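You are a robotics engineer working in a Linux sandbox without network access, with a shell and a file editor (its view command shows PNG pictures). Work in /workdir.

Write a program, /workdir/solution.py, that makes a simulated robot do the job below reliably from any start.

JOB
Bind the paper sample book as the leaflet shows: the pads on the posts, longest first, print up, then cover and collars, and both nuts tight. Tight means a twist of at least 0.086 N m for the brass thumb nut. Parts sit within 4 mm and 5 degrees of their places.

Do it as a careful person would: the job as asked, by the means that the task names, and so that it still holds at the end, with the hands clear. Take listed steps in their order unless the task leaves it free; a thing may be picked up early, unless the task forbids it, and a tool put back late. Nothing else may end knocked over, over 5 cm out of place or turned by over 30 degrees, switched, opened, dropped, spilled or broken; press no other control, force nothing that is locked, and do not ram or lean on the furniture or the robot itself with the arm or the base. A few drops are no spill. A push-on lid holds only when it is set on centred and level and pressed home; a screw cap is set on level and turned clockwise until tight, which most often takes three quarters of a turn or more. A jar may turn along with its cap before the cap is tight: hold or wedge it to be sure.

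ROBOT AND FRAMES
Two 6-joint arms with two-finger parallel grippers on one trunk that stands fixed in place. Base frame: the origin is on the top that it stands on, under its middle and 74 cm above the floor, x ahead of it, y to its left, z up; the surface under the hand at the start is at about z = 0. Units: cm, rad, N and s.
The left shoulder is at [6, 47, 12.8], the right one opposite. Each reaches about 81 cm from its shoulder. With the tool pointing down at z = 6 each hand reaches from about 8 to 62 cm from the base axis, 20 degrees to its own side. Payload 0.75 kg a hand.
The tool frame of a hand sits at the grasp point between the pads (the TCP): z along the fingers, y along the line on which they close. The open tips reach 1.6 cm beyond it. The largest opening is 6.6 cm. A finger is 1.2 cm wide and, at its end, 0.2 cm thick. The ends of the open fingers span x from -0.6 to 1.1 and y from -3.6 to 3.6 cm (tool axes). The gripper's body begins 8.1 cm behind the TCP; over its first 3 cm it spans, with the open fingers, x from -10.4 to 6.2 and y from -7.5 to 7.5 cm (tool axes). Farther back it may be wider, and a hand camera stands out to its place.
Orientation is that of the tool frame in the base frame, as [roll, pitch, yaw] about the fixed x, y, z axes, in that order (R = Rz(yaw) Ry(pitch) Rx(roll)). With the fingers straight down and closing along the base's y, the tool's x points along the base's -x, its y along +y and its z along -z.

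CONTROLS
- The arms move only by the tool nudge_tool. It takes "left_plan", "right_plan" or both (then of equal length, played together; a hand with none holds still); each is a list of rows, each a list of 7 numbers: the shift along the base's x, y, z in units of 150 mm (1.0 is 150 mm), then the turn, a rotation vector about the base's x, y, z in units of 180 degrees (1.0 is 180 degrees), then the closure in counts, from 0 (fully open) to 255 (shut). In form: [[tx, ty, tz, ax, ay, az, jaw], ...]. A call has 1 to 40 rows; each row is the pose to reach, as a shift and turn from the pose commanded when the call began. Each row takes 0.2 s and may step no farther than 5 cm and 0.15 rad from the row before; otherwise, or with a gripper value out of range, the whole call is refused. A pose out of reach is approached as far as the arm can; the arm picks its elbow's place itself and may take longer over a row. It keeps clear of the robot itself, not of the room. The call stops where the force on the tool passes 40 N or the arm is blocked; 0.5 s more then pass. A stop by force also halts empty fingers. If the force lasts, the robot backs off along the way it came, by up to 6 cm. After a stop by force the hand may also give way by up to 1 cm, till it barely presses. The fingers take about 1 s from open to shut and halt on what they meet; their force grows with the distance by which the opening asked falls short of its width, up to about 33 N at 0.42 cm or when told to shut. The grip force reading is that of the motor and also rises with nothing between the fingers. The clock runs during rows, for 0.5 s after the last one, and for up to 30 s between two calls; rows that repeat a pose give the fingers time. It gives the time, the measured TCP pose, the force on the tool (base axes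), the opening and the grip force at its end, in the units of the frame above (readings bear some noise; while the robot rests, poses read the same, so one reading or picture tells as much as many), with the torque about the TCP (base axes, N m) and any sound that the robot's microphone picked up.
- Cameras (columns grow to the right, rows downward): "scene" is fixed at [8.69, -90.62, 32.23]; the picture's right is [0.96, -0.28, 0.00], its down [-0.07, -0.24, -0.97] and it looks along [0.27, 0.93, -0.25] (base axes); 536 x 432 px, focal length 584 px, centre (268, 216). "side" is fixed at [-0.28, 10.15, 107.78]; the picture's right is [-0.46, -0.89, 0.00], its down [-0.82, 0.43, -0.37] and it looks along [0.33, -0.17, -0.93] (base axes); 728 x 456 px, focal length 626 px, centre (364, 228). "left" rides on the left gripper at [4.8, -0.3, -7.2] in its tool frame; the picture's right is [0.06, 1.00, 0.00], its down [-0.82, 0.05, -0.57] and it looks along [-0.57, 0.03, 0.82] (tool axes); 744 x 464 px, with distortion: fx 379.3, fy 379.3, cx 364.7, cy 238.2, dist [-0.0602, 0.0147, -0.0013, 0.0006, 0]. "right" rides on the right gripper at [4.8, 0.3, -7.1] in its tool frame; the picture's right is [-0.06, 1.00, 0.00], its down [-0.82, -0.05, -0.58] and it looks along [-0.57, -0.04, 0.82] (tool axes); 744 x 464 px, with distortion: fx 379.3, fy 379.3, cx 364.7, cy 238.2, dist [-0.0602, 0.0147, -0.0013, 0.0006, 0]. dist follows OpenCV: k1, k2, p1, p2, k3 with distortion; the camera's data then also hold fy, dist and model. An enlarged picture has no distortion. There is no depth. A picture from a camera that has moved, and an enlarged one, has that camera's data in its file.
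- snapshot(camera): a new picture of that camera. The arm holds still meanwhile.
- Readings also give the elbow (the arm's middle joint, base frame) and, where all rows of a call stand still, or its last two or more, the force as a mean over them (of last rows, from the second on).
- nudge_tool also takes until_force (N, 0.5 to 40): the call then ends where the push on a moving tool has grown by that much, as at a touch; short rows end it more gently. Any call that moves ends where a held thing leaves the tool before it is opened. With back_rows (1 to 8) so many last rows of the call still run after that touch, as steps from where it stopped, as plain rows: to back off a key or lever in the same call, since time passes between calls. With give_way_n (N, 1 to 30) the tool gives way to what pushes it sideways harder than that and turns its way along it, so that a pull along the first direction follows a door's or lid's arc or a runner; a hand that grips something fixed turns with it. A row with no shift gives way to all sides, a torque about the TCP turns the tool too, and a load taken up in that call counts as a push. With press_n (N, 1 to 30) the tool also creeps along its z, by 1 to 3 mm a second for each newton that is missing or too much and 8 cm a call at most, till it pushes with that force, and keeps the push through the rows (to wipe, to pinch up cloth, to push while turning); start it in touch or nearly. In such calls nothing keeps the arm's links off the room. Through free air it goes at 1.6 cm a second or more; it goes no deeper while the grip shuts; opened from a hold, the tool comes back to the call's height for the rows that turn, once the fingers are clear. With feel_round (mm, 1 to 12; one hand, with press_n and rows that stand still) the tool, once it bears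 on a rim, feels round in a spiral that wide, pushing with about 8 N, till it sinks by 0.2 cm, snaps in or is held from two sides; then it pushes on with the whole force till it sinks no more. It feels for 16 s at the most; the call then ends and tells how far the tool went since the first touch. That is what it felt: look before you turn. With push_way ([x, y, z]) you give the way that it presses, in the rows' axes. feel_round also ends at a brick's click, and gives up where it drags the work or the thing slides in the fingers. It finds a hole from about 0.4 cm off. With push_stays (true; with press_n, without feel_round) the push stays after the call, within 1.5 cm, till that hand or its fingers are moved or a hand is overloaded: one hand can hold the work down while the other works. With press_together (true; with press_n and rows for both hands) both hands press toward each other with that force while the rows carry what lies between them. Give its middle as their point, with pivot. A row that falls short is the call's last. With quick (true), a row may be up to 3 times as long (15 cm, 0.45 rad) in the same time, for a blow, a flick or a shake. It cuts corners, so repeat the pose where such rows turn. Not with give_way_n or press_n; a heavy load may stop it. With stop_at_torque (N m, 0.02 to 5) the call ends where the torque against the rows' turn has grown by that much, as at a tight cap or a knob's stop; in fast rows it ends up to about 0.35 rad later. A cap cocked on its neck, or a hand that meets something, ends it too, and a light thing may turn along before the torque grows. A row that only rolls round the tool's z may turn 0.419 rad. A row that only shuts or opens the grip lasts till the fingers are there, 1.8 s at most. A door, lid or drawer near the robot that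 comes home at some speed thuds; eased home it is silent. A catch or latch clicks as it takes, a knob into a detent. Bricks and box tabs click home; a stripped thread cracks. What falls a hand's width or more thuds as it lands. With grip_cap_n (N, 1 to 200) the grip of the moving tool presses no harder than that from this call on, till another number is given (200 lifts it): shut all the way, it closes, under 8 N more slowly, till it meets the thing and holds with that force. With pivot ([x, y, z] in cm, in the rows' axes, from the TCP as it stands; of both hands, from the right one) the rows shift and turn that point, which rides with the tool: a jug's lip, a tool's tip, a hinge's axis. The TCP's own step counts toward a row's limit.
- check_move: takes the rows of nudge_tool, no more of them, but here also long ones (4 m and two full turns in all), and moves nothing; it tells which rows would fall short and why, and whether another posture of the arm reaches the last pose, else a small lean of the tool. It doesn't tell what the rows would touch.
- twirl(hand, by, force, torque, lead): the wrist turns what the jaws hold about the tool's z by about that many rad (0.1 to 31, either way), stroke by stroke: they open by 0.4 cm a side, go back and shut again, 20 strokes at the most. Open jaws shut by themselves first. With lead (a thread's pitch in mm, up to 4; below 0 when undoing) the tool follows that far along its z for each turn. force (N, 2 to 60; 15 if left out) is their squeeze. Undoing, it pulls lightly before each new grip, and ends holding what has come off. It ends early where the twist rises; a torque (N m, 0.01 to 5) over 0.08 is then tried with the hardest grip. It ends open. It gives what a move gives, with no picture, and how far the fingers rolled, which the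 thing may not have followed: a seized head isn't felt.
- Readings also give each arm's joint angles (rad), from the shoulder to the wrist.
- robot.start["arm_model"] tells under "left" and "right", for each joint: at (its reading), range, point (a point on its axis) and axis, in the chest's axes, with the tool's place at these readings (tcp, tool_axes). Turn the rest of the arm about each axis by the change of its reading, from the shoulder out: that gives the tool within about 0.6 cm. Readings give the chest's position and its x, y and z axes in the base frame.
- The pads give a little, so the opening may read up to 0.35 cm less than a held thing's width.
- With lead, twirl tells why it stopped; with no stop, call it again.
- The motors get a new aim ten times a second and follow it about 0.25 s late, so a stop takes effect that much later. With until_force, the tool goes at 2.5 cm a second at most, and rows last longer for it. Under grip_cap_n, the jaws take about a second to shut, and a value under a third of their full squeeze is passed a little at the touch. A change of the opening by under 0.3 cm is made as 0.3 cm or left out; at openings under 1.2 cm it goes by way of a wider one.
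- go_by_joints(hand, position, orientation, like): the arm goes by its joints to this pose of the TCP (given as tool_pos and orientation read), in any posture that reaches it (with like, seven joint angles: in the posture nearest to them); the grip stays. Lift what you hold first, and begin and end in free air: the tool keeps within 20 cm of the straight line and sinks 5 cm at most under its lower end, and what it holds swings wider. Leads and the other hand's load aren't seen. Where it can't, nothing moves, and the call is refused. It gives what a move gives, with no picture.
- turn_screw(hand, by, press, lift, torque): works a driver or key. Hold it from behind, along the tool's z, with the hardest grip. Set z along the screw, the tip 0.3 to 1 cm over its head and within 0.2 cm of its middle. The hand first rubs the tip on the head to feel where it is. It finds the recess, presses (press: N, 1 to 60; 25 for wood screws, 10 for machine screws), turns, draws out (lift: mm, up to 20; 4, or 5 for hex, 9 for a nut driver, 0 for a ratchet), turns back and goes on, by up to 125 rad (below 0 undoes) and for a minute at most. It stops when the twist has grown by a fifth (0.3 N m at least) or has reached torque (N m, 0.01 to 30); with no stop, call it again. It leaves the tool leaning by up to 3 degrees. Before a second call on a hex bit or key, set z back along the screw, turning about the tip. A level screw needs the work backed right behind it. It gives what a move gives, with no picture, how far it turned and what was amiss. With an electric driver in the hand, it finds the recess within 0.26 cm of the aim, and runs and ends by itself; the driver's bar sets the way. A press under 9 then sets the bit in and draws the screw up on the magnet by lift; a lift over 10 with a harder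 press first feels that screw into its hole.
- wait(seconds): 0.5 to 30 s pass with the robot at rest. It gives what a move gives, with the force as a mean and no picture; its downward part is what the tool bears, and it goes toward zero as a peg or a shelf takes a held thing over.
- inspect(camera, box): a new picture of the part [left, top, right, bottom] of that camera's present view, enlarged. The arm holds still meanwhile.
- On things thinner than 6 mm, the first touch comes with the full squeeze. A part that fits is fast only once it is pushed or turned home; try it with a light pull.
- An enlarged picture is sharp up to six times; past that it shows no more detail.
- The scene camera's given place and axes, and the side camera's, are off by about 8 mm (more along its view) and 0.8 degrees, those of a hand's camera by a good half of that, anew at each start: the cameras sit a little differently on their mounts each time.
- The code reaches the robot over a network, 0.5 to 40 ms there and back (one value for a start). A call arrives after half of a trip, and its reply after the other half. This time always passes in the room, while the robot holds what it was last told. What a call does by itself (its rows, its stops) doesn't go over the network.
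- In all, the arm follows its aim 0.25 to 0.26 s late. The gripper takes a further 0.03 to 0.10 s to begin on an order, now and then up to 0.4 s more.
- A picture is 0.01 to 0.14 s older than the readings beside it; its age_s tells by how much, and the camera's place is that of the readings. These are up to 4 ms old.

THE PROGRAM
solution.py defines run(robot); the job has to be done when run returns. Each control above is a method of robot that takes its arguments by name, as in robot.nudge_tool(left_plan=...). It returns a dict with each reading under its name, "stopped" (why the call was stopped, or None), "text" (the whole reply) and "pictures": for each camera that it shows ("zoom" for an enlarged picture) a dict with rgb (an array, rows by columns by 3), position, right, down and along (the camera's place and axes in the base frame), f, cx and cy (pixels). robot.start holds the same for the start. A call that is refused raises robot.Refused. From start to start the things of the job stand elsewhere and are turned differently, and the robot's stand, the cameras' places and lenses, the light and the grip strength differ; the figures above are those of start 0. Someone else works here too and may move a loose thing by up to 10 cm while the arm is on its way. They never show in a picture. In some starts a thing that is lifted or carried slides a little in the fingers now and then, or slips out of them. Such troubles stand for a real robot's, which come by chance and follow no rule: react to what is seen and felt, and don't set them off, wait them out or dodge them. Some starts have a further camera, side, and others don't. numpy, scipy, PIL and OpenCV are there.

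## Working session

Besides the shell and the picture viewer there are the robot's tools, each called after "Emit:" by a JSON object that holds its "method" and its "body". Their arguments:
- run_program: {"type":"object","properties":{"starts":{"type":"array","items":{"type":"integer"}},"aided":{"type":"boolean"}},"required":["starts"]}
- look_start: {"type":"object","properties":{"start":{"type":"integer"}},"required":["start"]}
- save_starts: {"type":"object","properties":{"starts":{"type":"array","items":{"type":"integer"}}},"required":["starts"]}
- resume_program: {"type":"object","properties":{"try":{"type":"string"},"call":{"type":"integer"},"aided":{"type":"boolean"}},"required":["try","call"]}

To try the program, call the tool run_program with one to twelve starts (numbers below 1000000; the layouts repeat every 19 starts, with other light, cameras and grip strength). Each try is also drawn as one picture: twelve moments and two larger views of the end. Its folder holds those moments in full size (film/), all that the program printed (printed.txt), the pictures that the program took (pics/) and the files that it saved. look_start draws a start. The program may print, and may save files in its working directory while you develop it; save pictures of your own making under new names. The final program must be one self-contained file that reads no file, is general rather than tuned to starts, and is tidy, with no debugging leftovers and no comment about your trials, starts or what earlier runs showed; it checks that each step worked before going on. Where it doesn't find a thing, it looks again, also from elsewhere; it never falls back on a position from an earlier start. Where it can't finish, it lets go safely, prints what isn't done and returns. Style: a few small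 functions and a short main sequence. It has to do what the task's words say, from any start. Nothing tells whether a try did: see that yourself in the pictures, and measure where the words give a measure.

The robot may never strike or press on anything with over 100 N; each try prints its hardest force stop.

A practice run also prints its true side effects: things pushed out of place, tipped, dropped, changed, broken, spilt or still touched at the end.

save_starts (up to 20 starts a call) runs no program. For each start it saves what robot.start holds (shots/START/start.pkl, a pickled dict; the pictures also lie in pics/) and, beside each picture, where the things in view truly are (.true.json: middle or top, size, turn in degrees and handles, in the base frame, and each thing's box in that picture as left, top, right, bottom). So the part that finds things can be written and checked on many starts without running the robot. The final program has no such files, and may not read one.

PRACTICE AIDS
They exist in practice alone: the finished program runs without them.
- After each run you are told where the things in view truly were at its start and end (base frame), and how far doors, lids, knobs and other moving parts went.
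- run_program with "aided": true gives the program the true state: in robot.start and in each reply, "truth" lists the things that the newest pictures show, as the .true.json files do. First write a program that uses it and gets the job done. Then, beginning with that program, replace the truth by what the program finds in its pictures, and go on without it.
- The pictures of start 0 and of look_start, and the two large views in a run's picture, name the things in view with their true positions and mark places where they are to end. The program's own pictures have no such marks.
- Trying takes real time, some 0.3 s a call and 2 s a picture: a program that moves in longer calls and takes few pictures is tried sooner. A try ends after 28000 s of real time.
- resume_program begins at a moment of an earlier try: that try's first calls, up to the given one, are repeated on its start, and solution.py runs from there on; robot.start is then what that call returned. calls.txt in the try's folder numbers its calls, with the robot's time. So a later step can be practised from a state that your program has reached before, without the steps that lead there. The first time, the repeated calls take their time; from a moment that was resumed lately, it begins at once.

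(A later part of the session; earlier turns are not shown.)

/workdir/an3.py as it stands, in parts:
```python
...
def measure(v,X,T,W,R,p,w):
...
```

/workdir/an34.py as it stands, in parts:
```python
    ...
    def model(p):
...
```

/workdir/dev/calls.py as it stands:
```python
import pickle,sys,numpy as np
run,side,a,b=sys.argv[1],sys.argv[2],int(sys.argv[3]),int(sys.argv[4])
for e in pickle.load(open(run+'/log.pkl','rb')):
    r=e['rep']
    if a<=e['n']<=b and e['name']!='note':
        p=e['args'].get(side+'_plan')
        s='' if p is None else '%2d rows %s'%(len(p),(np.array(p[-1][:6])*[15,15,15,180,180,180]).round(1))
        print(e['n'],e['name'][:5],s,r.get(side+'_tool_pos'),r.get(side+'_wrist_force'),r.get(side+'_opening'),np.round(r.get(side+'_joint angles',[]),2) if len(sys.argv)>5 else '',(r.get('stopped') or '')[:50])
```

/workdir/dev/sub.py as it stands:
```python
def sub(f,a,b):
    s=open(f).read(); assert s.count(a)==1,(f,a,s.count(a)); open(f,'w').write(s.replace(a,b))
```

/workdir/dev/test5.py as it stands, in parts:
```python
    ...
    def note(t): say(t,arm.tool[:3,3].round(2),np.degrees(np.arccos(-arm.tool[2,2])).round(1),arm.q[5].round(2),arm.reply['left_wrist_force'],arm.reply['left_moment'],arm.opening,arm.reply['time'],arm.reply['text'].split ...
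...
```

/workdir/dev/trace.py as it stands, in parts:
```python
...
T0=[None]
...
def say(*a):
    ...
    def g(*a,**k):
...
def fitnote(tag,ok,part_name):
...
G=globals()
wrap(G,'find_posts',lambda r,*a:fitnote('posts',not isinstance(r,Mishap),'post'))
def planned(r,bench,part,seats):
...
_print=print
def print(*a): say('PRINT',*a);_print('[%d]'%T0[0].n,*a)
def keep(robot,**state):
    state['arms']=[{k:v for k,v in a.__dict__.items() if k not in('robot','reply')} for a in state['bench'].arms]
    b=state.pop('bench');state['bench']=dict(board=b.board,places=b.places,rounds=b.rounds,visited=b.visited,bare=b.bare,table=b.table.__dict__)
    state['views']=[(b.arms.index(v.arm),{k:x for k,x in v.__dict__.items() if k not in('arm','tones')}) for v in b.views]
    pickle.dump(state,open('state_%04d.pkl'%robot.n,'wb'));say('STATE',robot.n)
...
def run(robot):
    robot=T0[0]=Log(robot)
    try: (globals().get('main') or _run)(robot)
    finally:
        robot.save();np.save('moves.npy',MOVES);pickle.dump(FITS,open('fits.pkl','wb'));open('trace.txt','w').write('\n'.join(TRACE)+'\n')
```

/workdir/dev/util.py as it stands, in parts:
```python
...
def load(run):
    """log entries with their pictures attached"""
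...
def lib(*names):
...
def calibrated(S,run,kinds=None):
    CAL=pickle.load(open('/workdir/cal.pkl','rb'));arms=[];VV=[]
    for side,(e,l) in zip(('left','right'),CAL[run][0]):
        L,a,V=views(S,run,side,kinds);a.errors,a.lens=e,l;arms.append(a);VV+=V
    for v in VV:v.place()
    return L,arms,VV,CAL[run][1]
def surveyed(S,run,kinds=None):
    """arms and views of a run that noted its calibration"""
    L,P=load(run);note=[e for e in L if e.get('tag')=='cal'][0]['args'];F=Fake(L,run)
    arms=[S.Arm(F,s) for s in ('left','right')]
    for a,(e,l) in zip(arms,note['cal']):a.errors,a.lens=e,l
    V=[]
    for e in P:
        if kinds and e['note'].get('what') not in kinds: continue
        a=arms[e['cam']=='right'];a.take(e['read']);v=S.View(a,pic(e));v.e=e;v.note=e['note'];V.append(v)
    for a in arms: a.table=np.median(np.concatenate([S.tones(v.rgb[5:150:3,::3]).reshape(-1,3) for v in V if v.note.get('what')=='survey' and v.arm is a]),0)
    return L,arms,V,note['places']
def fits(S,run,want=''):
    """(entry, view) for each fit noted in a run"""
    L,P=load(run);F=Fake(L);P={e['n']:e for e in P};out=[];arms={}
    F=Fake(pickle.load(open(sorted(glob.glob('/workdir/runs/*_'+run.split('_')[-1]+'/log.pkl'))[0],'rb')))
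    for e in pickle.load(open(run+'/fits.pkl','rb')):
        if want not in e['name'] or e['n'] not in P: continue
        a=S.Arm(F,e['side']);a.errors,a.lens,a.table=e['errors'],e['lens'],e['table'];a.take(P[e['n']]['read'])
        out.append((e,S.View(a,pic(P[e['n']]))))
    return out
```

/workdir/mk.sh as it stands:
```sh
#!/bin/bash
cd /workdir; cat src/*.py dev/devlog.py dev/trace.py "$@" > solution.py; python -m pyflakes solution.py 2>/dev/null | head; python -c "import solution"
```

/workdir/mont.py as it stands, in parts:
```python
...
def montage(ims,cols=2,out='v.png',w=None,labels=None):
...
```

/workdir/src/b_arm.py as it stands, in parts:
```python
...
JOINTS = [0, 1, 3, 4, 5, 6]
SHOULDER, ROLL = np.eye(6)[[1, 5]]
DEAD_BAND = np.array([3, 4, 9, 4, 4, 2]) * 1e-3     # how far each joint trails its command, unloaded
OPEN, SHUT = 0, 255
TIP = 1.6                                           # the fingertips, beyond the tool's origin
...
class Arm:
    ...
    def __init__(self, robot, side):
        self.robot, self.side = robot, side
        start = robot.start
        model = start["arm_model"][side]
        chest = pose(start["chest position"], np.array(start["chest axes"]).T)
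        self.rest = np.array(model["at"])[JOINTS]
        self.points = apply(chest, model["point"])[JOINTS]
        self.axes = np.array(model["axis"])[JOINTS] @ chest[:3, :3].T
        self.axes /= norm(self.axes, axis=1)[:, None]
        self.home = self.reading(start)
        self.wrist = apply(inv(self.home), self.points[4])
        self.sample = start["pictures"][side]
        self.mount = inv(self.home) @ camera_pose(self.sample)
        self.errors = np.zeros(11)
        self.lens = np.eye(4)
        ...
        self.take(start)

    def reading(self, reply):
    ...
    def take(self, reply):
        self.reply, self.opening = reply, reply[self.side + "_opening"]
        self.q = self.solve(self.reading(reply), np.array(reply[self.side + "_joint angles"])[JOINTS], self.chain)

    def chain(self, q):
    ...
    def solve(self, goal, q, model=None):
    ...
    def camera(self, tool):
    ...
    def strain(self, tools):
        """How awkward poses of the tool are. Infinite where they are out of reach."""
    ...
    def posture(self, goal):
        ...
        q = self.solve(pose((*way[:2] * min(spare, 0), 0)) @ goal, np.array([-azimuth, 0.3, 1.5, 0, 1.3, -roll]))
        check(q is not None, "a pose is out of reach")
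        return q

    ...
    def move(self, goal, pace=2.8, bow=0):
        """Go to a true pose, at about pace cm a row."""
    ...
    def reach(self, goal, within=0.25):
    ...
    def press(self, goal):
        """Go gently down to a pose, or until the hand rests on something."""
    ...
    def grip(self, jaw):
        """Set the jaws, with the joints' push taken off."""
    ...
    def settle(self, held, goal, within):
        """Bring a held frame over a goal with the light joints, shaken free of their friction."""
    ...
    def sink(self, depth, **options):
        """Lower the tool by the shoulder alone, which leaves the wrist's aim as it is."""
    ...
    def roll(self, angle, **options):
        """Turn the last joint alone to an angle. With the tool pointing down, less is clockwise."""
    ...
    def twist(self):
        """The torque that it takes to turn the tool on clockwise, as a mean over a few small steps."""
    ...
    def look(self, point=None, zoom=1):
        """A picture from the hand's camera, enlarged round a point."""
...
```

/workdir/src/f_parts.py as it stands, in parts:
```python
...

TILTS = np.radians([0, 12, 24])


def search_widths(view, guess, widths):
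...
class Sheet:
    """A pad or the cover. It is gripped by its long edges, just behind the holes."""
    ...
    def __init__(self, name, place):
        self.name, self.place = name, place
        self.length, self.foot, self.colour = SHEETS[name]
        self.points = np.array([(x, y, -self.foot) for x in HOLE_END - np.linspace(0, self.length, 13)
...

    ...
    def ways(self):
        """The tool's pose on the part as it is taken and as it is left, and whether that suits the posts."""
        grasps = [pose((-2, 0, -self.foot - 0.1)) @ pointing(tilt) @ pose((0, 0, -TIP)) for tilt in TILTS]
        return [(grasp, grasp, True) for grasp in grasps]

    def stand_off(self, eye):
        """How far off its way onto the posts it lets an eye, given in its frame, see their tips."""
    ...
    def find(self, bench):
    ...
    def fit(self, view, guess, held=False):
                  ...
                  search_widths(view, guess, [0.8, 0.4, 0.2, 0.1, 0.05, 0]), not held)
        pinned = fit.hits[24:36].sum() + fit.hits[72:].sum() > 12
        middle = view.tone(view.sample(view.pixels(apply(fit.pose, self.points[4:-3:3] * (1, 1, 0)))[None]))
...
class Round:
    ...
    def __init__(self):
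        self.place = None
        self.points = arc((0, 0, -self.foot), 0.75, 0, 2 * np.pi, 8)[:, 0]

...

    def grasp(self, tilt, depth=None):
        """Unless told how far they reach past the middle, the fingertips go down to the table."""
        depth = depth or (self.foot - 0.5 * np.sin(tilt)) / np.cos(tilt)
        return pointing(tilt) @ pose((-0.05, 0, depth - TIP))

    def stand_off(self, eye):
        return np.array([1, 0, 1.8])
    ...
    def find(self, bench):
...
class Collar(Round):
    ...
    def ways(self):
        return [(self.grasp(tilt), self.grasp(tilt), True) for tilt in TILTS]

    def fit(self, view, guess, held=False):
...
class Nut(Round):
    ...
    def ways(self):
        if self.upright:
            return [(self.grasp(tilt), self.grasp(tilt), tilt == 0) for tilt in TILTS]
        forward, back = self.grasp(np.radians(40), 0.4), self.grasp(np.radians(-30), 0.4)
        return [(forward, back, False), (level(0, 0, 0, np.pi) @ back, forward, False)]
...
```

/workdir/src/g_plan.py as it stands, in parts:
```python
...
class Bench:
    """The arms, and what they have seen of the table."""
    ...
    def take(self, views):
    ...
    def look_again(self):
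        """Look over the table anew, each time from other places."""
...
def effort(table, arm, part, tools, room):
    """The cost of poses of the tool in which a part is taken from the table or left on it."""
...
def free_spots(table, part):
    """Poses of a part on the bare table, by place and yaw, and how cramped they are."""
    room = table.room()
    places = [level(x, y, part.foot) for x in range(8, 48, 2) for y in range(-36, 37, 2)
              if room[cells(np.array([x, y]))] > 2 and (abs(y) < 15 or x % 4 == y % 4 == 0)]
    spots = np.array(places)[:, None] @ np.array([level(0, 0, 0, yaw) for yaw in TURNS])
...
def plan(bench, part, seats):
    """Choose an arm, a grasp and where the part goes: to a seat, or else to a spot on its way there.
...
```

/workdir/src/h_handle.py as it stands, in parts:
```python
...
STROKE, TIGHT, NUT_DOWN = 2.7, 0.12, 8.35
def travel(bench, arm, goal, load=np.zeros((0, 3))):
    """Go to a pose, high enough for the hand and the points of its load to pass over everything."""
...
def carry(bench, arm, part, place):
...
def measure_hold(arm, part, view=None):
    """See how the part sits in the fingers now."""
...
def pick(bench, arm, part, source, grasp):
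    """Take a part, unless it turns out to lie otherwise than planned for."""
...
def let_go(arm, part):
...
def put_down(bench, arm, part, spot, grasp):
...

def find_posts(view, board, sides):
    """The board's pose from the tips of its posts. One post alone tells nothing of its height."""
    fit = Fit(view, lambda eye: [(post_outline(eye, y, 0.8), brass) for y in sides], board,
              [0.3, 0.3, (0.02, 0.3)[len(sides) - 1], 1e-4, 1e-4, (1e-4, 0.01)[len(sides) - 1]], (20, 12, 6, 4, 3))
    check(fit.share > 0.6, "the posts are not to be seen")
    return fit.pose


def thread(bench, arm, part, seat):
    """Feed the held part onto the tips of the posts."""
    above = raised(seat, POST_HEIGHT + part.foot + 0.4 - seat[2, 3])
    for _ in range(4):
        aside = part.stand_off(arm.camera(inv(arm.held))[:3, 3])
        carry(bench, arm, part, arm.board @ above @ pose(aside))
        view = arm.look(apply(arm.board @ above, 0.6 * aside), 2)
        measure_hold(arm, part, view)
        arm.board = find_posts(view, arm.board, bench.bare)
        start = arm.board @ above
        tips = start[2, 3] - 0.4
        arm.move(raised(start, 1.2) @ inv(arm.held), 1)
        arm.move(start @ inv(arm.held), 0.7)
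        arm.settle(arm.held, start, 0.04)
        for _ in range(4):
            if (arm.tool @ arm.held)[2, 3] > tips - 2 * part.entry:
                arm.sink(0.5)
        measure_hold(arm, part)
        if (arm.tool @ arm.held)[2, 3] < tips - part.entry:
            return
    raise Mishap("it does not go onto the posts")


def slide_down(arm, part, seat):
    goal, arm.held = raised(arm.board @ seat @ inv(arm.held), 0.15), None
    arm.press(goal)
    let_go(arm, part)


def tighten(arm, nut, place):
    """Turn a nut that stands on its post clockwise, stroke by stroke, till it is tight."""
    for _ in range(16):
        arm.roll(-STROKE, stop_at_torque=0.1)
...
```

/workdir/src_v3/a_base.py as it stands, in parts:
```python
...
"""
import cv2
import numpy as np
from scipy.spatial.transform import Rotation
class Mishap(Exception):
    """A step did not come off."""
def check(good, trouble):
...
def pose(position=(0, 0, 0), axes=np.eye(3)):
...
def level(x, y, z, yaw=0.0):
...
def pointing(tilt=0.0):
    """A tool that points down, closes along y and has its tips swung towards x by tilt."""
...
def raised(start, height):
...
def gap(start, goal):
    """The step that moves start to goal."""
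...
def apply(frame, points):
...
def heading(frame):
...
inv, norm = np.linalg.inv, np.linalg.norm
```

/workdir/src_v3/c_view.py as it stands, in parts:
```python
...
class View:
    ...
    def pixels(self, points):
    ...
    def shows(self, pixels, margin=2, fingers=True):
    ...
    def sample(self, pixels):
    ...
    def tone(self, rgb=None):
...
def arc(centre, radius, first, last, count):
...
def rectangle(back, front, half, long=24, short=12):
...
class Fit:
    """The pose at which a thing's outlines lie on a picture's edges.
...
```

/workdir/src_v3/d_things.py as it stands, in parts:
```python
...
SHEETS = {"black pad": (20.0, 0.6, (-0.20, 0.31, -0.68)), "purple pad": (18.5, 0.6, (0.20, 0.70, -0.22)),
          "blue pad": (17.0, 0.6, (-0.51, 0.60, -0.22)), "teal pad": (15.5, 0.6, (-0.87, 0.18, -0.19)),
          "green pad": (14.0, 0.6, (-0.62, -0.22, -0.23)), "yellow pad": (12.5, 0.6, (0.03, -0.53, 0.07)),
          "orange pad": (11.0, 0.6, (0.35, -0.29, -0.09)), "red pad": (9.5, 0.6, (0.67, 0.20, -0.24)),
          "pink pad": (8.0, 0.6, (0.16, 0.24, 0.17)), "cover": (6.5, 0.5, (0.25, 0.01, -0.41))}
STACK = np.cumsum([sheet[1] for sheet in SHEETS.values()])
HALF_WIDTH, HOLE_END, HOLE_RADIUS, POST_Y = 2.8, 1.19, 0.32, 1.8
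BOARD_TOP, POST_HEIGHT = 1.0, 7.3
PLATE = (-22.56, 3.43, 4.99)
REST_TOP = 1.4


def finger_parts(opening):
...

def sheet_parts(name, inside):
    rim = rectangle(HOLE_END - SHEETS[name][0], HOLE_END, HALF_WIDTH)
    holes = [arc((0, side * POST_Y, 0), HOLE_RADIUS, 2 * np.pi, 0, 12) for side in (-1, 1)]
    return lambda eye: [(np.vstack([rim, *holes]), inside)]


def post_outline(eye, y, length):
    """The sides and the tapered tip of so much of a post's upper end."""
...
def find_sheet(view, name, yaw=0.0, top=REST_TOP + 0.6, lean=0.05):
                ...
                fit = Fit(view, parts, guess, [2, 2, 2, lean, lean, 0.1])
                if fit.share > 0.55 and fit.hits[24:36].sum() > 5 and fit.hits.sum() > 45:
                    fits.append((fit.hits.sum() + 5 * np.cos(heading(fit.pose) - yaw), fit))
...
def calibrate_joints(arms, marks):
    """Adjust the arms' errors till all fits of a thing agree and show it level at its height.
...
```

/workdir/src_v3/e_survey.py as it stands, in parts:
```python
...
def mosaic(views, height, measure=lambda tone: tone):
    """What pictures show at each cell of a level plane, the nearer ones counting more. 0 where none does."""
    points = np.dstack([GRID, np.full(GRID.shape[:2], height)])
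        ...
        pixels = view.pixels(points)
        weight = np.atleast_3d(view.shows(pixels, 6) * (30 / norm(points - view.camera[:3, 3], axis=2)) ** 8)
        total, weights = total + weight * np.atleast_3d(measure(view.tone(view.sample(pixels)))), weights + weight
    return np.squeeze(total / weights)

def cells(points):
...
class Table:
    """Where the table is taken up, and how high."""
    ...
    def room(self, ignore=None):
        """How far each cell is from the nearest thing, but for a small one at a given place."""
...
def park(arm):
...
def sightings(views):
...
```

View /workdir/v.png

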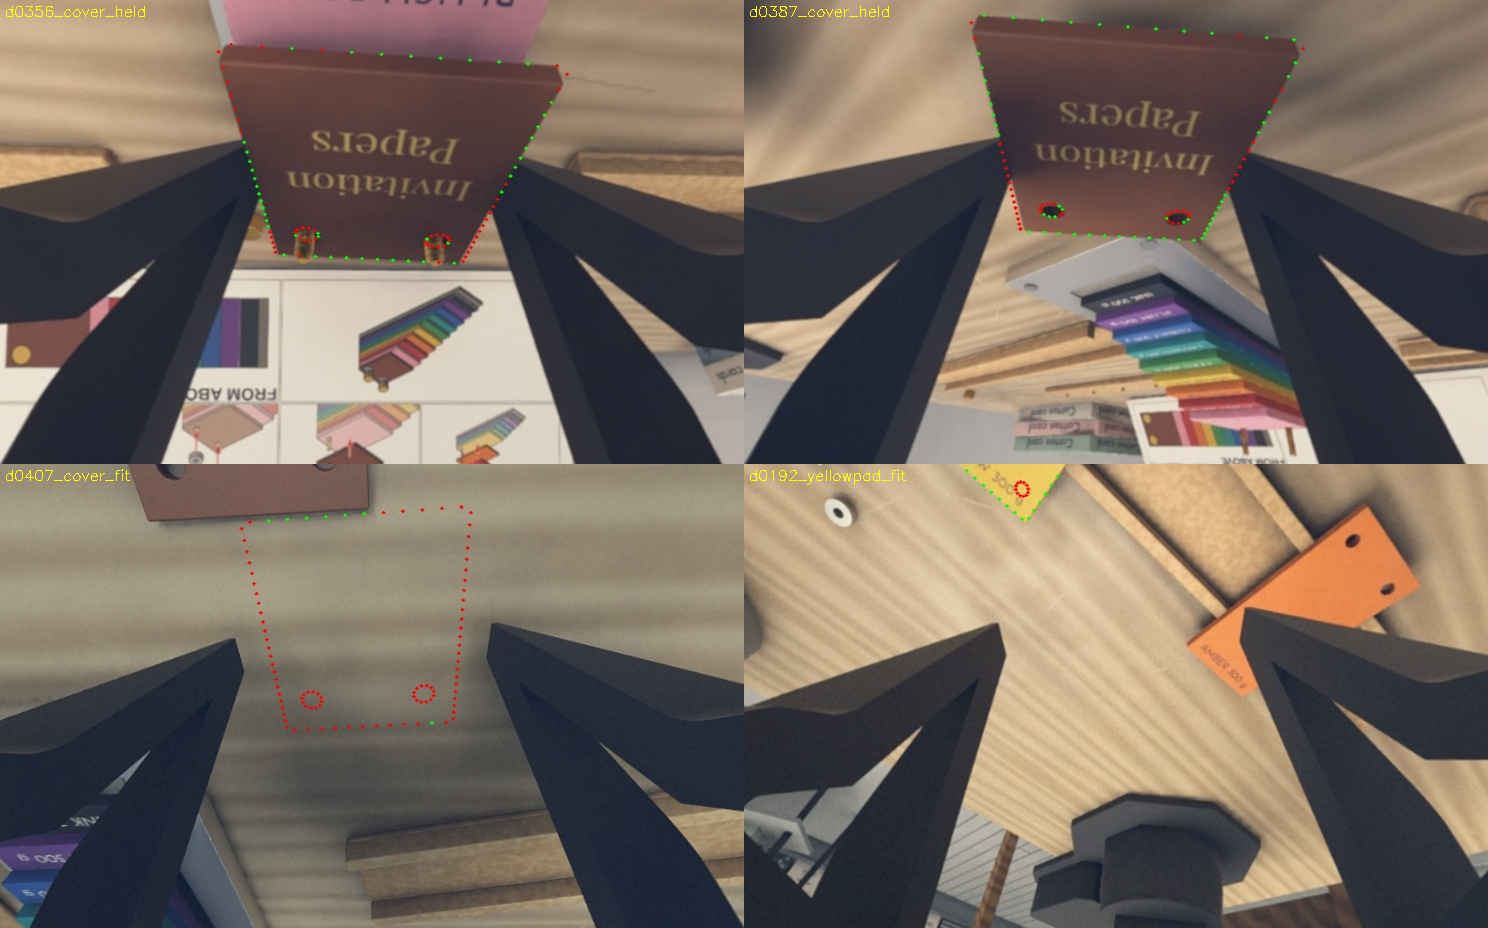

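```bash
cd /workdir; python dev/calls.py runs/023_start57 right 186 194 j; python dev/calls.py runs/023_start61 right 158 163 j; python - <<'E'
import numpy as np,glob
for r in sorted(glob.glob('runs/023*')):
    m=np.load(r+'/moves.npy');e=np.linalg.norm(m[:,1:4],axis=1);a=np.degrees(np.linalg.norm(m[:,4:7],axis=1))
    print(r,len(m),np.percentile(e,[50,90,99]).round(2),np.percentile(a,[50,90,99]).round(1),[(int(x[0]),x[1:4].round(1).tolist(),round(b)) for x,y,b in zip(m,e,a) if y>1.5 or b>4][:8])
E
```

```text
186 nudge  [26.84, -39.87, 25.86] [0.8, 1.5, 0.5] 6.58 [ 0.32 -0.45  0.    1.91  0.01  1.68  0.29] 
187 snaps  None None None [] 
188 nudge  [26.84, -39.87, 25.87] [0.1, 0.4, -0.6] 6.58 [ 0.32 -0.45  0.    1.91  0.01  1.68  0.29] 
189 nudge 40 rows [ 2.600e+00  2.820e+01 -1.410e+01 -1.700e+01 -1.000e-01 -1.722e+02] [28.9, -18.73, 15.04] [-3.1, -4.6, -1.3] 6.58 [0.83 0.12 0.   1.69 0.11 1.44 3.05] 
190 nudge 13 rows [  0.6   7.3  -3.6  -9.2   2.  -44.2] [28.99, -18.64, 14.98] [-3.8, -4.0, -1.5] 6.58 [0.83 0.12 0.   1.69 0.11 1.44 3.06] 
191 nudge  6 rows [ 0.  -0.3  0.2  0.1 -0.4 -0. ] [29.08, -18.62, 14.99] [2.0, 0.0, 1.0] 6.58 [0.83 0.12 0.   1.69 0.11 1.44 3.06] 
192 snaps  None None None [] 
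193 nudge 32 rows [ -1.9 -21.5  10.3   8.8  -4.4 130.8] [27.38, -39.95, 24.98] [0.7, 1.2, -4.0] 6.58 [ 0.33 -0.42  0.    1.91 -0.01  1.68  0.3 ] 
194 nudge  [27.37, -39.95, 25.04] [1.8, 2.3, -3.5] 6.58 [ 0.33 -0.42  0.    1.91 -0.01  1.68  0.3 ] 
158 snaps  None None None [] 
159 nudge 40 rows [ -10.9  -20.4   -2.6   18.4    7.2 -174.4] [30.07, -24.93, 12.49] [4.0, 5.1, -0.7] 6.57 [ 0.76 -0.06  0.    1.99 -0.04  1.19  3.06] 
160 nudge 15 rows [ -3.5  -6.4  -1.    3.    3.9 -55.1] [30.08, -25.34, 12.55] [5.6, 5.7, 0.2] 6.57 [ 0.75 -0.07  0.    2.   -0.03  1.19  3.06] 
161 nudge  6 rows [ 0.1  0.2 -0.4 -0.7  0.5  0.4] [30.03, -25.31, 12.49] [0.8, 0.7, 0.2] 6.57 [ 0.75 -0.07  0.    2.   -0.03  1.19  3.06] 
162 snaps  None None None [] 
163 nudge 31 rows [  5.6  -6.5  -0.8  -0.8  -0.6 125.6] [35.39, -31.69, 11.94] [-5.9, -1.4, -0.9] 6.57 [ 0.46 -0.02  0.    1.96  0.04  1.21  0.56] 
runs/023_start57 279 [0.27 0.56 1.48] [0.5 0.9 1.5] [(115, [-0.3, 0.2, -1.5], 1), (190, [-0.6, -7.3, 3.6], 45), (190, [-0.6, -7.3, 3.6], 45)]
runs/023_start58 216 [0.26 0.55 1.5 ] [ 0.5  1.  16.2] [(128, [0.8, -0.3, 0.6], 12), (141, [1.1, 0.2, 1.3], 17), (167, [0.3, 0.1, 0.4], 5), (206, [1.0, -0.3, 0.8], 13), (219, [1.2, 0.2, 1.2], 17), (245, [0.3, 0.0, 0.4], 5), (284, [1.0, -0.3, 0.8], 13), (297, [1.0, 0.1, 1.1], 16)]
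runs/023_start60 215 [0.27 0.52 1.1 ] [ 0.5  0.8 10. ] [(57, [1.0, -0.4, 0.7], 11), (70, [0.6, 0.2, 0.5], 9), (185, [0.9, -0.2, 0.7], 11), (198, [0.7, 0.3, 0.5], 9), (263, [0.9, -0.3, 0.6], 10), (276, [0.7, 0.2, 0.6], 10), (341, [0.6, -0.3, 0.4], 9), (354, [0.6, 0.1, 0.6], 9)]
runs/023_start61 393 [0.22 0.48 1.25] [ 0.4  0.8 11.7] [(160, [3.5, 6.1, 0.8], 54), (160, [3.5, 6.1, 0.8], 54), (438, [0.8, -0.4, 0.9], 12), (451, [0.8, 0.2, 0.6], 11), (516, [0.6, -0.2, 0.8], 11), (529, [0.7, 0.1, 0.7], 11), (594, [1.0, -0.5, 0.7], 12), (607, [0.8, 0.1, 0.6], 11)]
```

```bash
cd /workdir; python - <<'E'
import pickle,glob,numpy as np
np.set_printoptions(precision=2,suppress=True)
s=pickle.load(open(sorted(glob.glob('shots/*/start.pkl'))[0],'rb'))
for k in ('left','right'):
    m=s['arm_model'][k];print(k,np.array(m['at']),np.array(m['range']).tolist());print(np.array(m['axis']).T)
E
python dev/calls.py runs/023_start58 left 126 129 j
```

```text
left [0.96 0.59 0.   0.75 0.   1.81 0.96] [[-3.05433, 3.05433], [-1.81514, 1.22173], [0.0, 0.0], [0.03491, 3.10669], [-3.05433, 3.05433], [-1.8326, 2.19911], [-3.05433, 3.05433]]
[[ 0.    0.82  0.    0.82 -0.56  0.82  0.01]
 [ 0.    0.57  0.    0.57  0.8   0.57 -0.01]
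 [-1.    0.    0.    0.   -0.23 -0.    1.  ]]
right [ 0.32 -0.17  0.    1.54 -0.    1.78  0.31] [[-3.05433, 3.05433], [-1.81514, 1.22173], [0.0, 0.0], [0.03491, 3.10669], [-3.05433, 3.05433], [-1.8326, 2.19911], [-3.05433, 3.05433]]
[[ 0.   -0.31  0.   -0.31  0.93 -0.31 -0.01]
 [ 0.    0.95  0.    0.95  0.31  0.95 -0.  ]
 [ 1.    0.    0.    0.    0.2  -0.   -1.  ]]
126 nudge 11 rows [  7.2 -18.4  10.    0.2  -5.4  -6.3] [34.17, 21.29, 35.39] [-5.9, 6.3, -8.2] 6.6 [ 0.76  0.13  0.    0.97 -0.05  1.96  0.66] 
127 snaps  None None None [] 
128 nudge  9 rows [-1.6  0.7 -1.7  3.1 28.  -0.5] [33.13, 21.48, 34.3] [-4.4, 2.9, -2.9] 6.6 [0.69 0.26 0.   0.84 0.15 2.19 0.7 ] 
129 snaps  None None None [] 
```

```bash
cd /workdir; python - <<'E'
import sys; sys.path.insert(0,'dev')
from sub import sub
sub('src/b_arm.py','''        self.rest = np.array(model["at"])[JOINTS]
        self.points = apply(chest, model["point"])[JOINTS]
        self.axes = np.array(model["axis"])[JOINTS] @ chest[:3, :3].T
        self.axes /= norm(self.axes, axis=1)[:, None]
''','''        self.points = apply(chest, model["point"])[JOINTS]
        self.signs = np.where(MIRRORED, np.sign(self.points[0, 1]), 1)
        self.rest = self.signs * np.array(model["at"])[JOINTS]
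        self.limits = (np.array(model["range"])[JOINTS] + (0.03, -0.03)).T
        self.axes = np.array(model["axis"])[JOINTS] @ chest[:3, :3].T
        self.axes *= (self.signs / norm(self.axes, axis=1))[:, None]
''')
sub('src/b_arm.py','''        self.q = self.solve(self.reading(reply), np.array(reply[self.side + "_joint angles"])[JOINTS], self.chain)
''','''        angles = self.signs * np.array(reply[self.side + "_joint angles"])[JOINTS]
        self.q = self.solve(self.reading(reply), angles, self.chain)
''')
sub('src/b_arm.py','''SHOULDER, ROLL =''','''MIRRORED = [1, 0, 0, 1, 0, 1]                       # joints that count the other way on the right arm
SHOULDER, ROLL =''')
sub('src/b_arm.py','''        check(q is not None, "a pose is out of reach")
        return q''','''        check(q is not None, "a pose is out of reach")
        return np.clip(q, *self.limits)''')
sub('dev/util.py','''    for a,(e,l) in zip(arms,note['cal']):a.errors,a.lens=e,l
''','''    for a,(e,l) in zip(arms,note['cal']):
        a.errors,a.lens=e.copy(),l
        if int(os.path.basename(run)[:3])<=23: a.errors[:6]*=a.signs
''')
sub('dev/util.py','''a.errors,a.lens=e,l;arms.append(a)''','''a.errors,a.lens=e.copy(),l;a.errors[:6]*=a.signs;arms.append(a)''')
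sub('dev/util.py','''a.errors,a.lens,a.table=e['errors'],e['lens'],e['table'];''','''a.errors,a.lens,a.table=e['errors']*np.r_[a.signs if int(os.path.basename(run)[:3])<=23 else np.ones(6),np.ones(5)],e['lens'],e['table'];''')
E
cat > an39.py <<'E'
from dev.util import *
S=lib()
rows=[]
for run in sorted(glob.glob('runs/023*'))+['runs/014_start40']:
    L,arms,V,places=surveyed(S,run,['survey'])
    for n,h,f in S.sightings(V):
        if n=='board':continue
        rev=np.cos(S.heading(f.pose))<0
        rows.append((rev,f.hits[72:].sum(),f.shown[72:].sum(),f.share))
        if rev: print(run,n,f.hits[72:].sum(),f.shown[72:].sum(),round(f.share,2),f.hits.sum())
r=np.array(rows);g=r[r[:,0]==0];print(len(g),np.percentile(g[:,1],[0,2,5,10,25,50]),np.sort(g[:,1])[:25])
E
python an39.py
```

```text
runs/023_start57 orange pad 2 24 0.7 52
runs/023_start57 yellow pad 2 24 0.73 60
runs/023_start61 red pad 1 24 0.7 54
runs/023_start61 red pad 3 24 0.71 57
runs/023_start61 teal pad 1 24 0.72 58
runs/023_start61 yellow pad 4 24 0.75 61
runs/014_start40 yellow pad 2 24 0.72 56
176 [10.   12.5  18.75 21.5  24.   24.  ] [10. 12. 12. 12. 13. 14. 17. 17. 18. 19. 19. 19. 19. 19. 20. 20. 21. 21. 22. 22. 22. 22. 23. 23. 23.]
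```

```bash
cd /workdir; sed -i 's/fit.hits\[24:36\].sum() > 5 and fit.hits.sum() > 45/fit.hits[HOLES].sum() > 7 and fit.hits.sum() > 45/' src/d_things.py; python - <<'E'
import sys; sys.path.insert(0,'dev')
from sub import sub
sub('src/d_things.py','''def sheet_parts(name, inside):
    rim = rectangle(HOLE_END - SHEETS[name][0], HOLE_END, HALF_WIDTH)
    holes = [arc((0, side * POST_Y, 0), HOLE_RADIUS, 2 * np.pi, 0, 12) for side in (-1, 1)]
    return lambda eye: [(np.vstack([rim, *holes]), inside)]
''','''def sheet_parts(name, inside):
    """The holes and the rim. The far end is left out where its face blurs it."""
    tail = HOLE_END - SHEETS[name][0]
    holes = [arc((0, side * POST_Y, 0), HOLE_RADIUS, 2 * np.pi, 0, 12) for side in (-1, 1)]
    outline = np.vstack([*holes, rectangle(tail, HOLE_END, HALF_WIDTH)])
    return lambda eye: [(outline[:-12] if eye[0] < tail and norm(eye) < 22 else outline, inside)]
''')
sub('src/d_things.py','''REST_TOP = 1.4
''','''REST_TOP = 1.4
HOLES, NEAR_END = slice(24), slice(48, 60)          # among a sheet's outline points
''')
sub('src/f_parts.py',"fit.hits[24:36].sum() + fit.hits[72:].sum() > 12","fit.hits[NEAR_END].sum() + fit.hits[HOLES].sum() > 12")
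E
cat > an40.py <<'E'
from dev.util import *
S=lib()
run=sys.argv[1]
L,arms,V,places=surveyed(S,run,['survey'])
T=S.Table(V,places['board'],[a.points[0] for a in arms])
m=S.mosaic(V,0.3);im=np.uint8(np.clip(np.exp(m@np.linalg.inv(S.TONES))*150,0,255))[...,::-1].copy()
im2=im.copy();im2[T.taken]=im2[T.taken]//2+np.uint8([0,0,100]);im2[T.tall>0]=im2[T.tall>0]//2
cv2.imwrite('v.png',cv2.resize(np.vstack([im[:280][::-1,::-1],im2[:280][::-1,::-1]]),None,fx=1.6,fy=1.6))
E
python an40.py runs/023_start60
```

```text
(no output)
```

View /workdir/v.png

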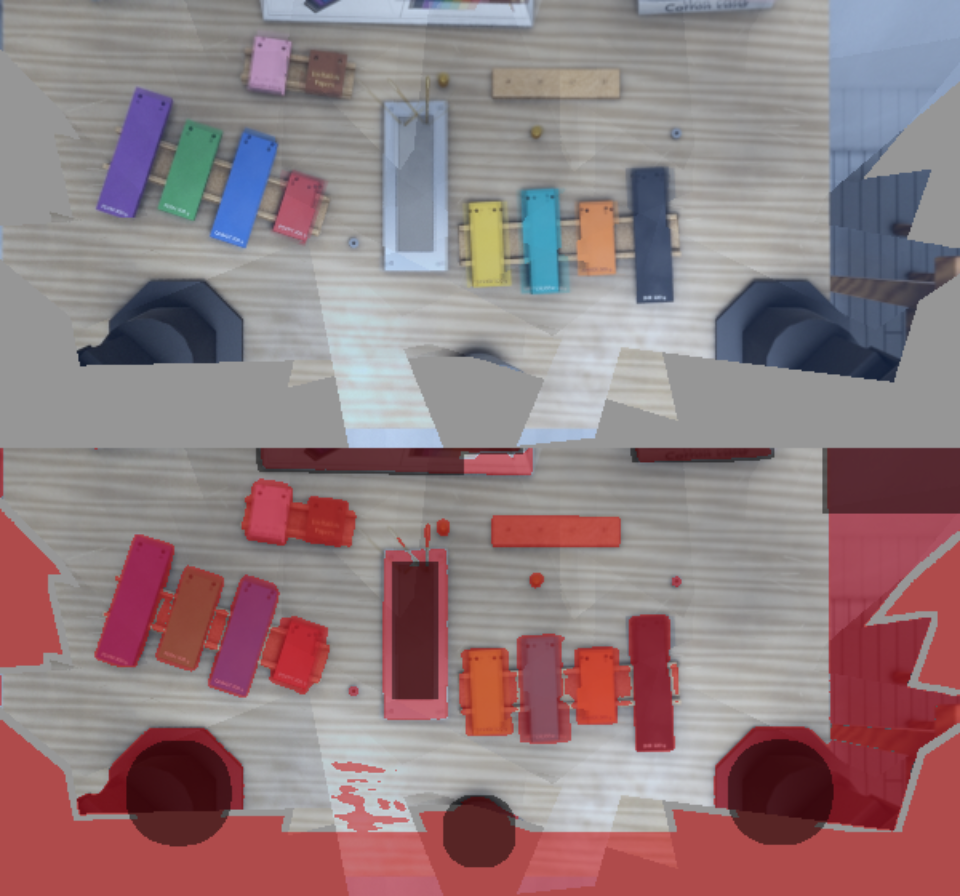

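```bash
cd /workdir; cat > an41.py <<'E'
from dev.util import *
S=lib()
L,arms,V,places=surveyed(S,'runs/023_start60',['survey'])
for v in V:
    for p in [(9.5,20,0),(5,20,0),(2,18,0),(5,-18,0)]:
        px=v.pixels(np.array([p],float))
        if v.shows(px,6)[0]: c=v.sample(px[None])[0,0];print(v.arm.side,v.e['n'],p,c,v.tone(c))
montage([v.rgb[...,::-1] for v in V if v.arm.side=='left'],3,w=500)
E
python an41.py
```

```text
left 8 (9.5, 20, 0) [229.78  204.062 182.249] [-0.018  0.017  0.182]
left 8 (5, 20, 0) [232.781 208.84  187.781] [-0.028  0.024  0.204]
left 14 (9.5, 20, 0) [254.414 245.125 220.125] [-0.099  0.022  0.34 ]
left 14 (5, 20, 0) [254.953 254.953 231.453] [-0.136  0.033  0.37 ]
left 14 (2, 18, 0) [252.414 251.664 233.789] [-0.133  0.056  0.366]
left 14 (5, -18, 0) [228.137 196.043 164.012] [ 0.015 -0.048  0.132]
right 27 (9.5, 20, 0) [192.314 177.    156.314] [ 0.    -0.021  0.209]
right 27 (5, 20, 0) [193.    178.359 156.641] [-0.004 -0.026  0.213]
right 27 (5, -18, 0) [193.312 179.29  165.281] [-0.007  0.022  0.233]
```

View /workdir/v.png

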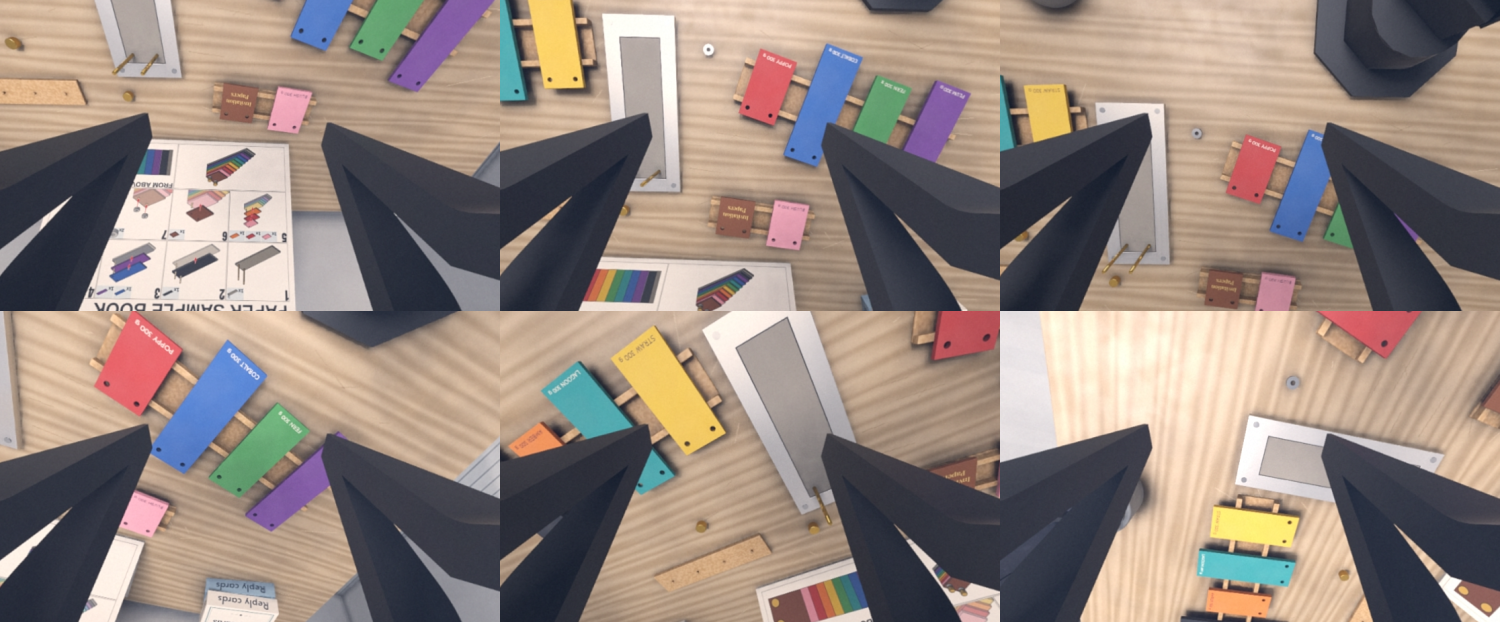

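```bash
cd /workdir; python - <<'E'
import sys; sys.path.insert(0,'dev')
from sub import sub
sub('src/e_survey.py','''    """What pictures show at each cell of a level plane, the nearer ones counting more. 0 where none does."""''','''    """What pictures show at each cell of a level plane, 0 where none does. Near ones count most, burnt-out ones least."""''')
sub('src/e_survey.py','''        weight = np.atleast_3d(view.shows(pixels, 6) * (30 / norm(points - view.camera[:3, 3], axis=2)) ** 8)
        total, weights = total + weight * np.atleast_3d(measure(view.tone(view.sample(pixels)))), weights + weight
''','''        colours, nearness = view.sample(pixels), 30 / norm(points - view.camera[:3, 3], axis=2)
        weight = np.atleast_3d(view.shows(pixels, 6) * nearness ** 8 * np.where(colours.max(2) > 250, 1e-3, 1))
        total, weights = total + weight * np.atleast_3d(measure(view.tone(colours))), weights + weight
''')
sub('src/f_parts.py','''TILTS = np.radians([0, 12, 24])

''','''TILTS = np.radians([0, 12, 24, -12, -24])


def pinch(tilt, depth):
    """A grasp about the origin in which the lowest corner of the fingertips is so far below it."""
    across = max(1.2 * np.sin(tilt), 0)
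    corner = max((0.95 - across) * np.sin(tilt), -0.4 * np.sin(tilt))
    return pose((0, 0, corner - depth)) @ pointing(tilt) @ pose((-across, 0, -TIP))

''')
sub('src/f_parts.py',"pose((-2, 0, -self.foot - 0.1)) @ pointing(tilt) @ pose((0, 0, -TIP)) for tilt","pose((-2, 0, 0)) @ pinch(tilt, self.foot + 0.05) for tilt")
sub('src/f_parts.py','''    def grasp(self, tilt, depth=None):
        """Unless told how far they reach past the middle, the fingertips go down to the table."""
        depth = depth or (self.foot - 0.5 * np.sin(tilt)) / np.cos(tilt)
        return pointing(tilt) @ pose((-0.05, 0, depth - TIP))

''','')
sub('src/f_parts.py',"[(self.grasp(tilt), self.grasp(tilt), True) for tilt in TILTS]","[(pinch(tilt, self.foot), pinch(tilt, self.foot), True) for tilt in TILTS]")
sub('src/f_parts.py',"[(self.grasp(tilt), self.grasp(tilt), tilt == 0) for tilt in TILTS]","[(pinch(tilt, self.foot), pinch(tilt, self.foot), tilt == 0) for tilt in TILTS]")
sub('src/f_parts.py',"forward, back = self.grasp(np.radians(40), 0.4), self.grasp(np.radians(-30), 0.4)","forward, back = (pointing(tilt) @ pose((-0.35, 0, 0.3 - TIP)) for tilt in np.radians([40, -30]))")
sub('src/f_parts.py',"        self.name, self.place = name, place\n","        self.name, self.place, self.seat = name, place, None\n")
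sub('src/f_parts.py',"        self.place = None\n","        self.place = self.seat = None\n")
sub('src/g_plan.py','''    places = [level(x, y, part.foot) for x in range(8, 48, 2) for y in range(-36, 37, 2)
              if room[cells(np.array([x, y]))] > 2 and (abs(y) < 15 or x % 4 == y % 4 == 0)]''','''    places = [level(x, y, part.foot) for x in range(8, 48) for y in range(-36, 37)
              if room[cells(np.array([x, y]))] > 2 and (x + y) % 2 == 0 and (abs(y) < 12 or x % 4 == y % 4 == 0)]''')
s=open('src/h_handle.py').read()
s=s[:s.index('def find_posts')]+'''def find_posts(view, board, sides):
    """The board's pose, if the tips of these posts are all in sight. One alone tells nothing of its height."""
    doubt = [0.3, 0.3, 0.3, 1e-4, 1e-4, 0.01] if len(sides) > 1 else [0.3, 0.3, 0.02, 1e-4, 1e-4, 1e-4]
    fit = Fit(view, lambda eye: [(post_outline(eye, y, 0.8), brass) for y in sides], board, doubt, (20, 12, 6, 4, 3))
    return fit.pose if all(fit.hits[fit.points[:, 1] * y > 0].mean() > 0.55 for y in sides) else None


def sight_posts(bench, arm, part, above):
    """Hold the part beside its way onto the posts, and see both in one picture."""
    for shift in (0, 1.5, -1.5, 0.8):
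        aside = part.stand_off(arm.camera(inv(arm.held))[:3, 3]) + (0, shift, 0)
        carry(bench, arm, part, arm.board @ above @ pose(aside))
        view = arm.look(apply(arm.board @ above, 0.6 * aside), 2)
        measure_hold(arm, part, view)
        board = find_posts(view, arm.board, bench.bare)
        if board is not None:
            return board
    raise Mishap("the posts are not to be seen")


def thread(bench, arm, part, seat):
    """Feed the held part onto the tips of the posts."""
    above = raised(seat, POST_HEIGHT + part.foot + 0.4 - seat[2, 3])
    for _ in range(4):
        arm.board = sight_posts(bench, arm, part, above)
        start = arm.board @ above
        tips, part.seat = start[2, 3] - 0.4, seat
        arm.move(raised(start, 1.2) @ inv(arm.held), 1)
        arm.move(start @ inv(arm.held), 0.7)
        arm.settle(arm.held, start, 0.04)
        for _ in range(4):
            if (arm.tool @ arm.held)[2, 3] > tips - 2 * part.entry:
                arm.sink(0.5)
        with suppress(Mishap):
            measure_hold(arm, part)
        if (arm.tool @ arm.held)[2, 3] < tips - part.entry:
            return
    raise Mishap("it does not go onto the posts")


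def leave_on_posts(arm, part):
    """Slide a part down the posts, or start a nut on its thread, and let go."""
    goal, arm.held = raised(arm.board @ part.seat @ inv(arm.held), 0.15), None
    if isinstance(part, Nut):
        arm.roll(-STROKE, stop_at_torque=0.1)
    else:
        arm.press(goal)
    let_go(arm, part)


def tighten(arm, nut, place):
    """Turn a nut that stands on its post clockwise, stroke by stroke, till it is tight."""
    arm.move(raised(level(*place[:3, 3]) @ pinch(0, 0.35), 2))
    for _ in range(16):
        arm.roll(STROKE)
        arm.reach(level(*place[:3, 3], heading(arm.tool) + np.pi) @ pinch(0, 0.35), 0.2)
        arm.grip(SHUT)
        check(abs(arm.opening - nut.width) < 0.3, "the fingers missed it")
        arm.roll(-STROKE, stop_at_torque=0.1)
        if place[2, 3] < NUT_DOWN and arm.twist() > TIGHT:
            return let_go(arm, nut)
        arm.grip(nut.jaw)
        fit = nut.fit(arm.look(place[:3, 3], nut.zoom), place)
        place = raised(place, fit.pose[2, 3] - place[2, 3] if fit else -0.05)
    raise Mishap("it does not get tight")


def square_up(bench):
    """Line the long pads up by closing the fingers on their sides."""
    grasp = pose((-12, 0, 0.2)) @ pinch(0, 0)
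    arm = min(bench.arms, key=lambda arm: arm.strain(arm.board @ grasp))
    travel(bench, arm, raised(arm.board @ grasp, 5))
    arm.grip(OPEN)
    arm.reach(raised(arm.board @ grasp, 3.5))
    arm.press(arm.board @ grasp)
    arm.settle(np.eye(4), arm.board @ grasp, 0.08)
    arm.grip(SHUT)
    flush = arm.opening < Sheet.width + 0.1
    let_go(arm, Sheet)
    return flush
'''
open('src/h_handle.py','w').write(s)
sub('src/a_base.py','import cv2\n','from contextlib import suppress\n\nimport cv2\n')
open('src/i_main.py','w').write('''

# ---------------------------------------------------------------- the job

def free_hands(bench, part):
    """After a mishap, put down what a hand holds, or else open it."""
    for arm in bench.arms:
        if arm.held is not None and arm.opening > part.width - 0.35:
            grasp, part.seat = inv(arm.held), None
            spots, cramped = free_spots(bench.table, part)
            cost = cramped + effort(bench.table, arm, part, spots @ grasp, bench.table.room())
            put_down(bench, arm, part, spots.reshape(-1, 4, 4)[cost.argmin()], grasp)
        elif arm.jaw == SHUT:
            let_go(arm, part)


def fetch(bench, part, seats):
    """Bring a part from wherever it lies onto the posts, or else a stage nearer to them."""
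    if part.place is None and part.is_round:
        part.place = part.find(bench)
    if part.place is None:
        bench.look_again()
        part.place = part.find(bench)
    check(part.place is not None, "it is nowhere to be seen")
    arm, source, first, last, target, direct = plan(bench, part, seats)
    if not pick(bench, arm, part, source, first):
        return
    if direct:
        bench.busy = arm
        thread(bench, arm, part, inv(bench.board) @ target)
        leave_on_posts(arm, part)
    else:
        put_down(bench, arm, part, target, last)


def secure(bench, part):
    """See that a part that was left on the posts is at its seat, and tighten it if it is a nut."""
    arm, seat, is_nut = bench.busy, part.seat, isinstance(part, Nut)
    goal = raised(arm.board @ seat, 0.35 * is_nut)
    travel(bench, arm, raised(goal, 11.5 - goal[2, 3]) @ part.ways()[1][0] @ pose((0, 0, -1)))
    fit = part.fit(arm.look(goal[:3, 3], part.zoom), goal)
    if not fit or norm(gap(goal, fit.pose)[:3] / (0.5, 0.5, 0.8)) > 1:
        part.seat = None
        raise Mishap("it is not at its place")
    if is_nut:
        tighten(arm, part, raised(goal, fit.pose[2, 3] - goal[2, 3]))
        bench.bare = [y for y in bench.bare if y * seat[1, 3] < 0]


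def install(bench, part, seats):
    """Put a part on one of the seats, trying again after mishaps, and strike that seat off."""
    for _ in range(14):
        try:
            free_hands(bench, part)
            if part.seat is None:
                fetch(bench, part, seats)
            if part.seat is not None:
                secure(bench, part)
                seats.pop(np.argmin([norm((seat - part.seat)[:3, 3]) for seat in seats]))
                return True
        except (Mishap, bench.arms[0].robot.Refused) as mishap:
            print(f"{part.name}: {mishap}")
    return False


def run(robot):
    bench = Bench(robot)
    jobs = [(Sheet(name, bench.places.get(name)), [pose((0, 0, top))]) for name, top in zip(SHEETS, STACK)]
    for kind, height in ((Collar, 0.3), (Nut, 1.2)):
        seats = [pose((0, y, STACK[-1] + height)) for y in (-POST_Y, POST_Y)]
        jobs += [(kind(), seats), (kind(), seats)]
    while jobs and install(bench, *jobs[0]):
        if jobs.pop(0)[0].name == "cover":
            square_up(bench)
    if jobs:
        free_hands(bench, jobs[0][0])
    for arm in bench.arms:
        park(arm)
    print("Not done: " + ", ".join(part.name for part, _ in jobs) if jobs else "The book is bound.")
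''')
sub('dev/trace.py',"fitnote('posts',not isinstance(r,Mishap),'post')","fitnote('posts',r is not None,'post')")
sub('dev/trace.py',"def print(*a): say('PRINT',*a);_print('[%d]'%T0[0].n,*a)","""SEEN=[]
def print(*a):
    say('PRINT',*a);t=' '.join(a)[:75];SEEN.append(t)
    if SEEN.count(t)<=2: _print('[%d]'%T0[0].n,t)
    if SEEN[-5:]==[t]*5: raise SystemError('stuck')""")
sub('dev/trace.py',"    try: (globals().get('main') or _run)(robot)\n","    try: (globals().get('main') or _run)(robot)\n    except SystemError: _print('stuck')\n")
E
./mk.sh; cat > an42.py <<'E'
from dev.util import *
import time
S=lib()
for run in sorted(glob.glob('runs/023*')):
    L,arms,V,places=surveyed(S,run,['survey'])
    places=S.calibrate_joints(arms,S.sightings(V))
    b=S.Bench.__new__(S.Bench);b.arms=arms;b.places=places;b.board=places['board'];b.take(V)
    out=[]
    t=time.time()
    for n,top in zip(S.SHEETS,S.STACK):
        try:
            a,src,f,l,tg,d=S.plan(b,S.Sheet(n,places[n]),[S.pose((0,0,top))])
            out.append('%s %s%d %s'%(n[:3],a.side[0],np.degrees(np.arcsin(f[0,2])),'' if d else (tg[:2,3].tolist(),round(np.degrees(S.heading(tg))))))
        except S.Mishap as e: out.append(n[:3]+' FAIL')
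    print(run,round(time.time()-t,1),'|'.join(out))
E
python an42.py
```

```text
runs/023_start57 0.1 bla r24 |pur l24 |blu l24 |tea r24 |gre l24 |yel r24 |ora r24 |red l24 |pin l24 |cov l24 
runs/023_start58 1.6 bla r-24 ([13.0, 5.0], -75)|pur l12 |blu l12 |tea r-11 ([12.0, 6.0], -60)|gre l-11 |yel l24 |ora r-11 ([12.0, 6.0], -60)|red l24 |pin l24 |cov l24 
runs/023_start60 0.8 bla r-11 ([13.0, 9.0], -60)|pur l12 |blu l-11 |tea l24 |gre l-11 |yel l12 |ora r24 ([12.0, 16.0], 75)|red l12 |pin l24 |cov l24 
runs/023_start61 2.5 bla r12 |pur l12 ([18.0, 2.0], -45)|blu l12 ([18.0, 2.0], -45)|tea r-11 |gre l12 ([18.0, 2.0], -45)|yel r24 |ora r12 |red r24 |pin l12 ([19.0, 1.0], 0)|cov l12 ([19.0, 1.0], 0)
```

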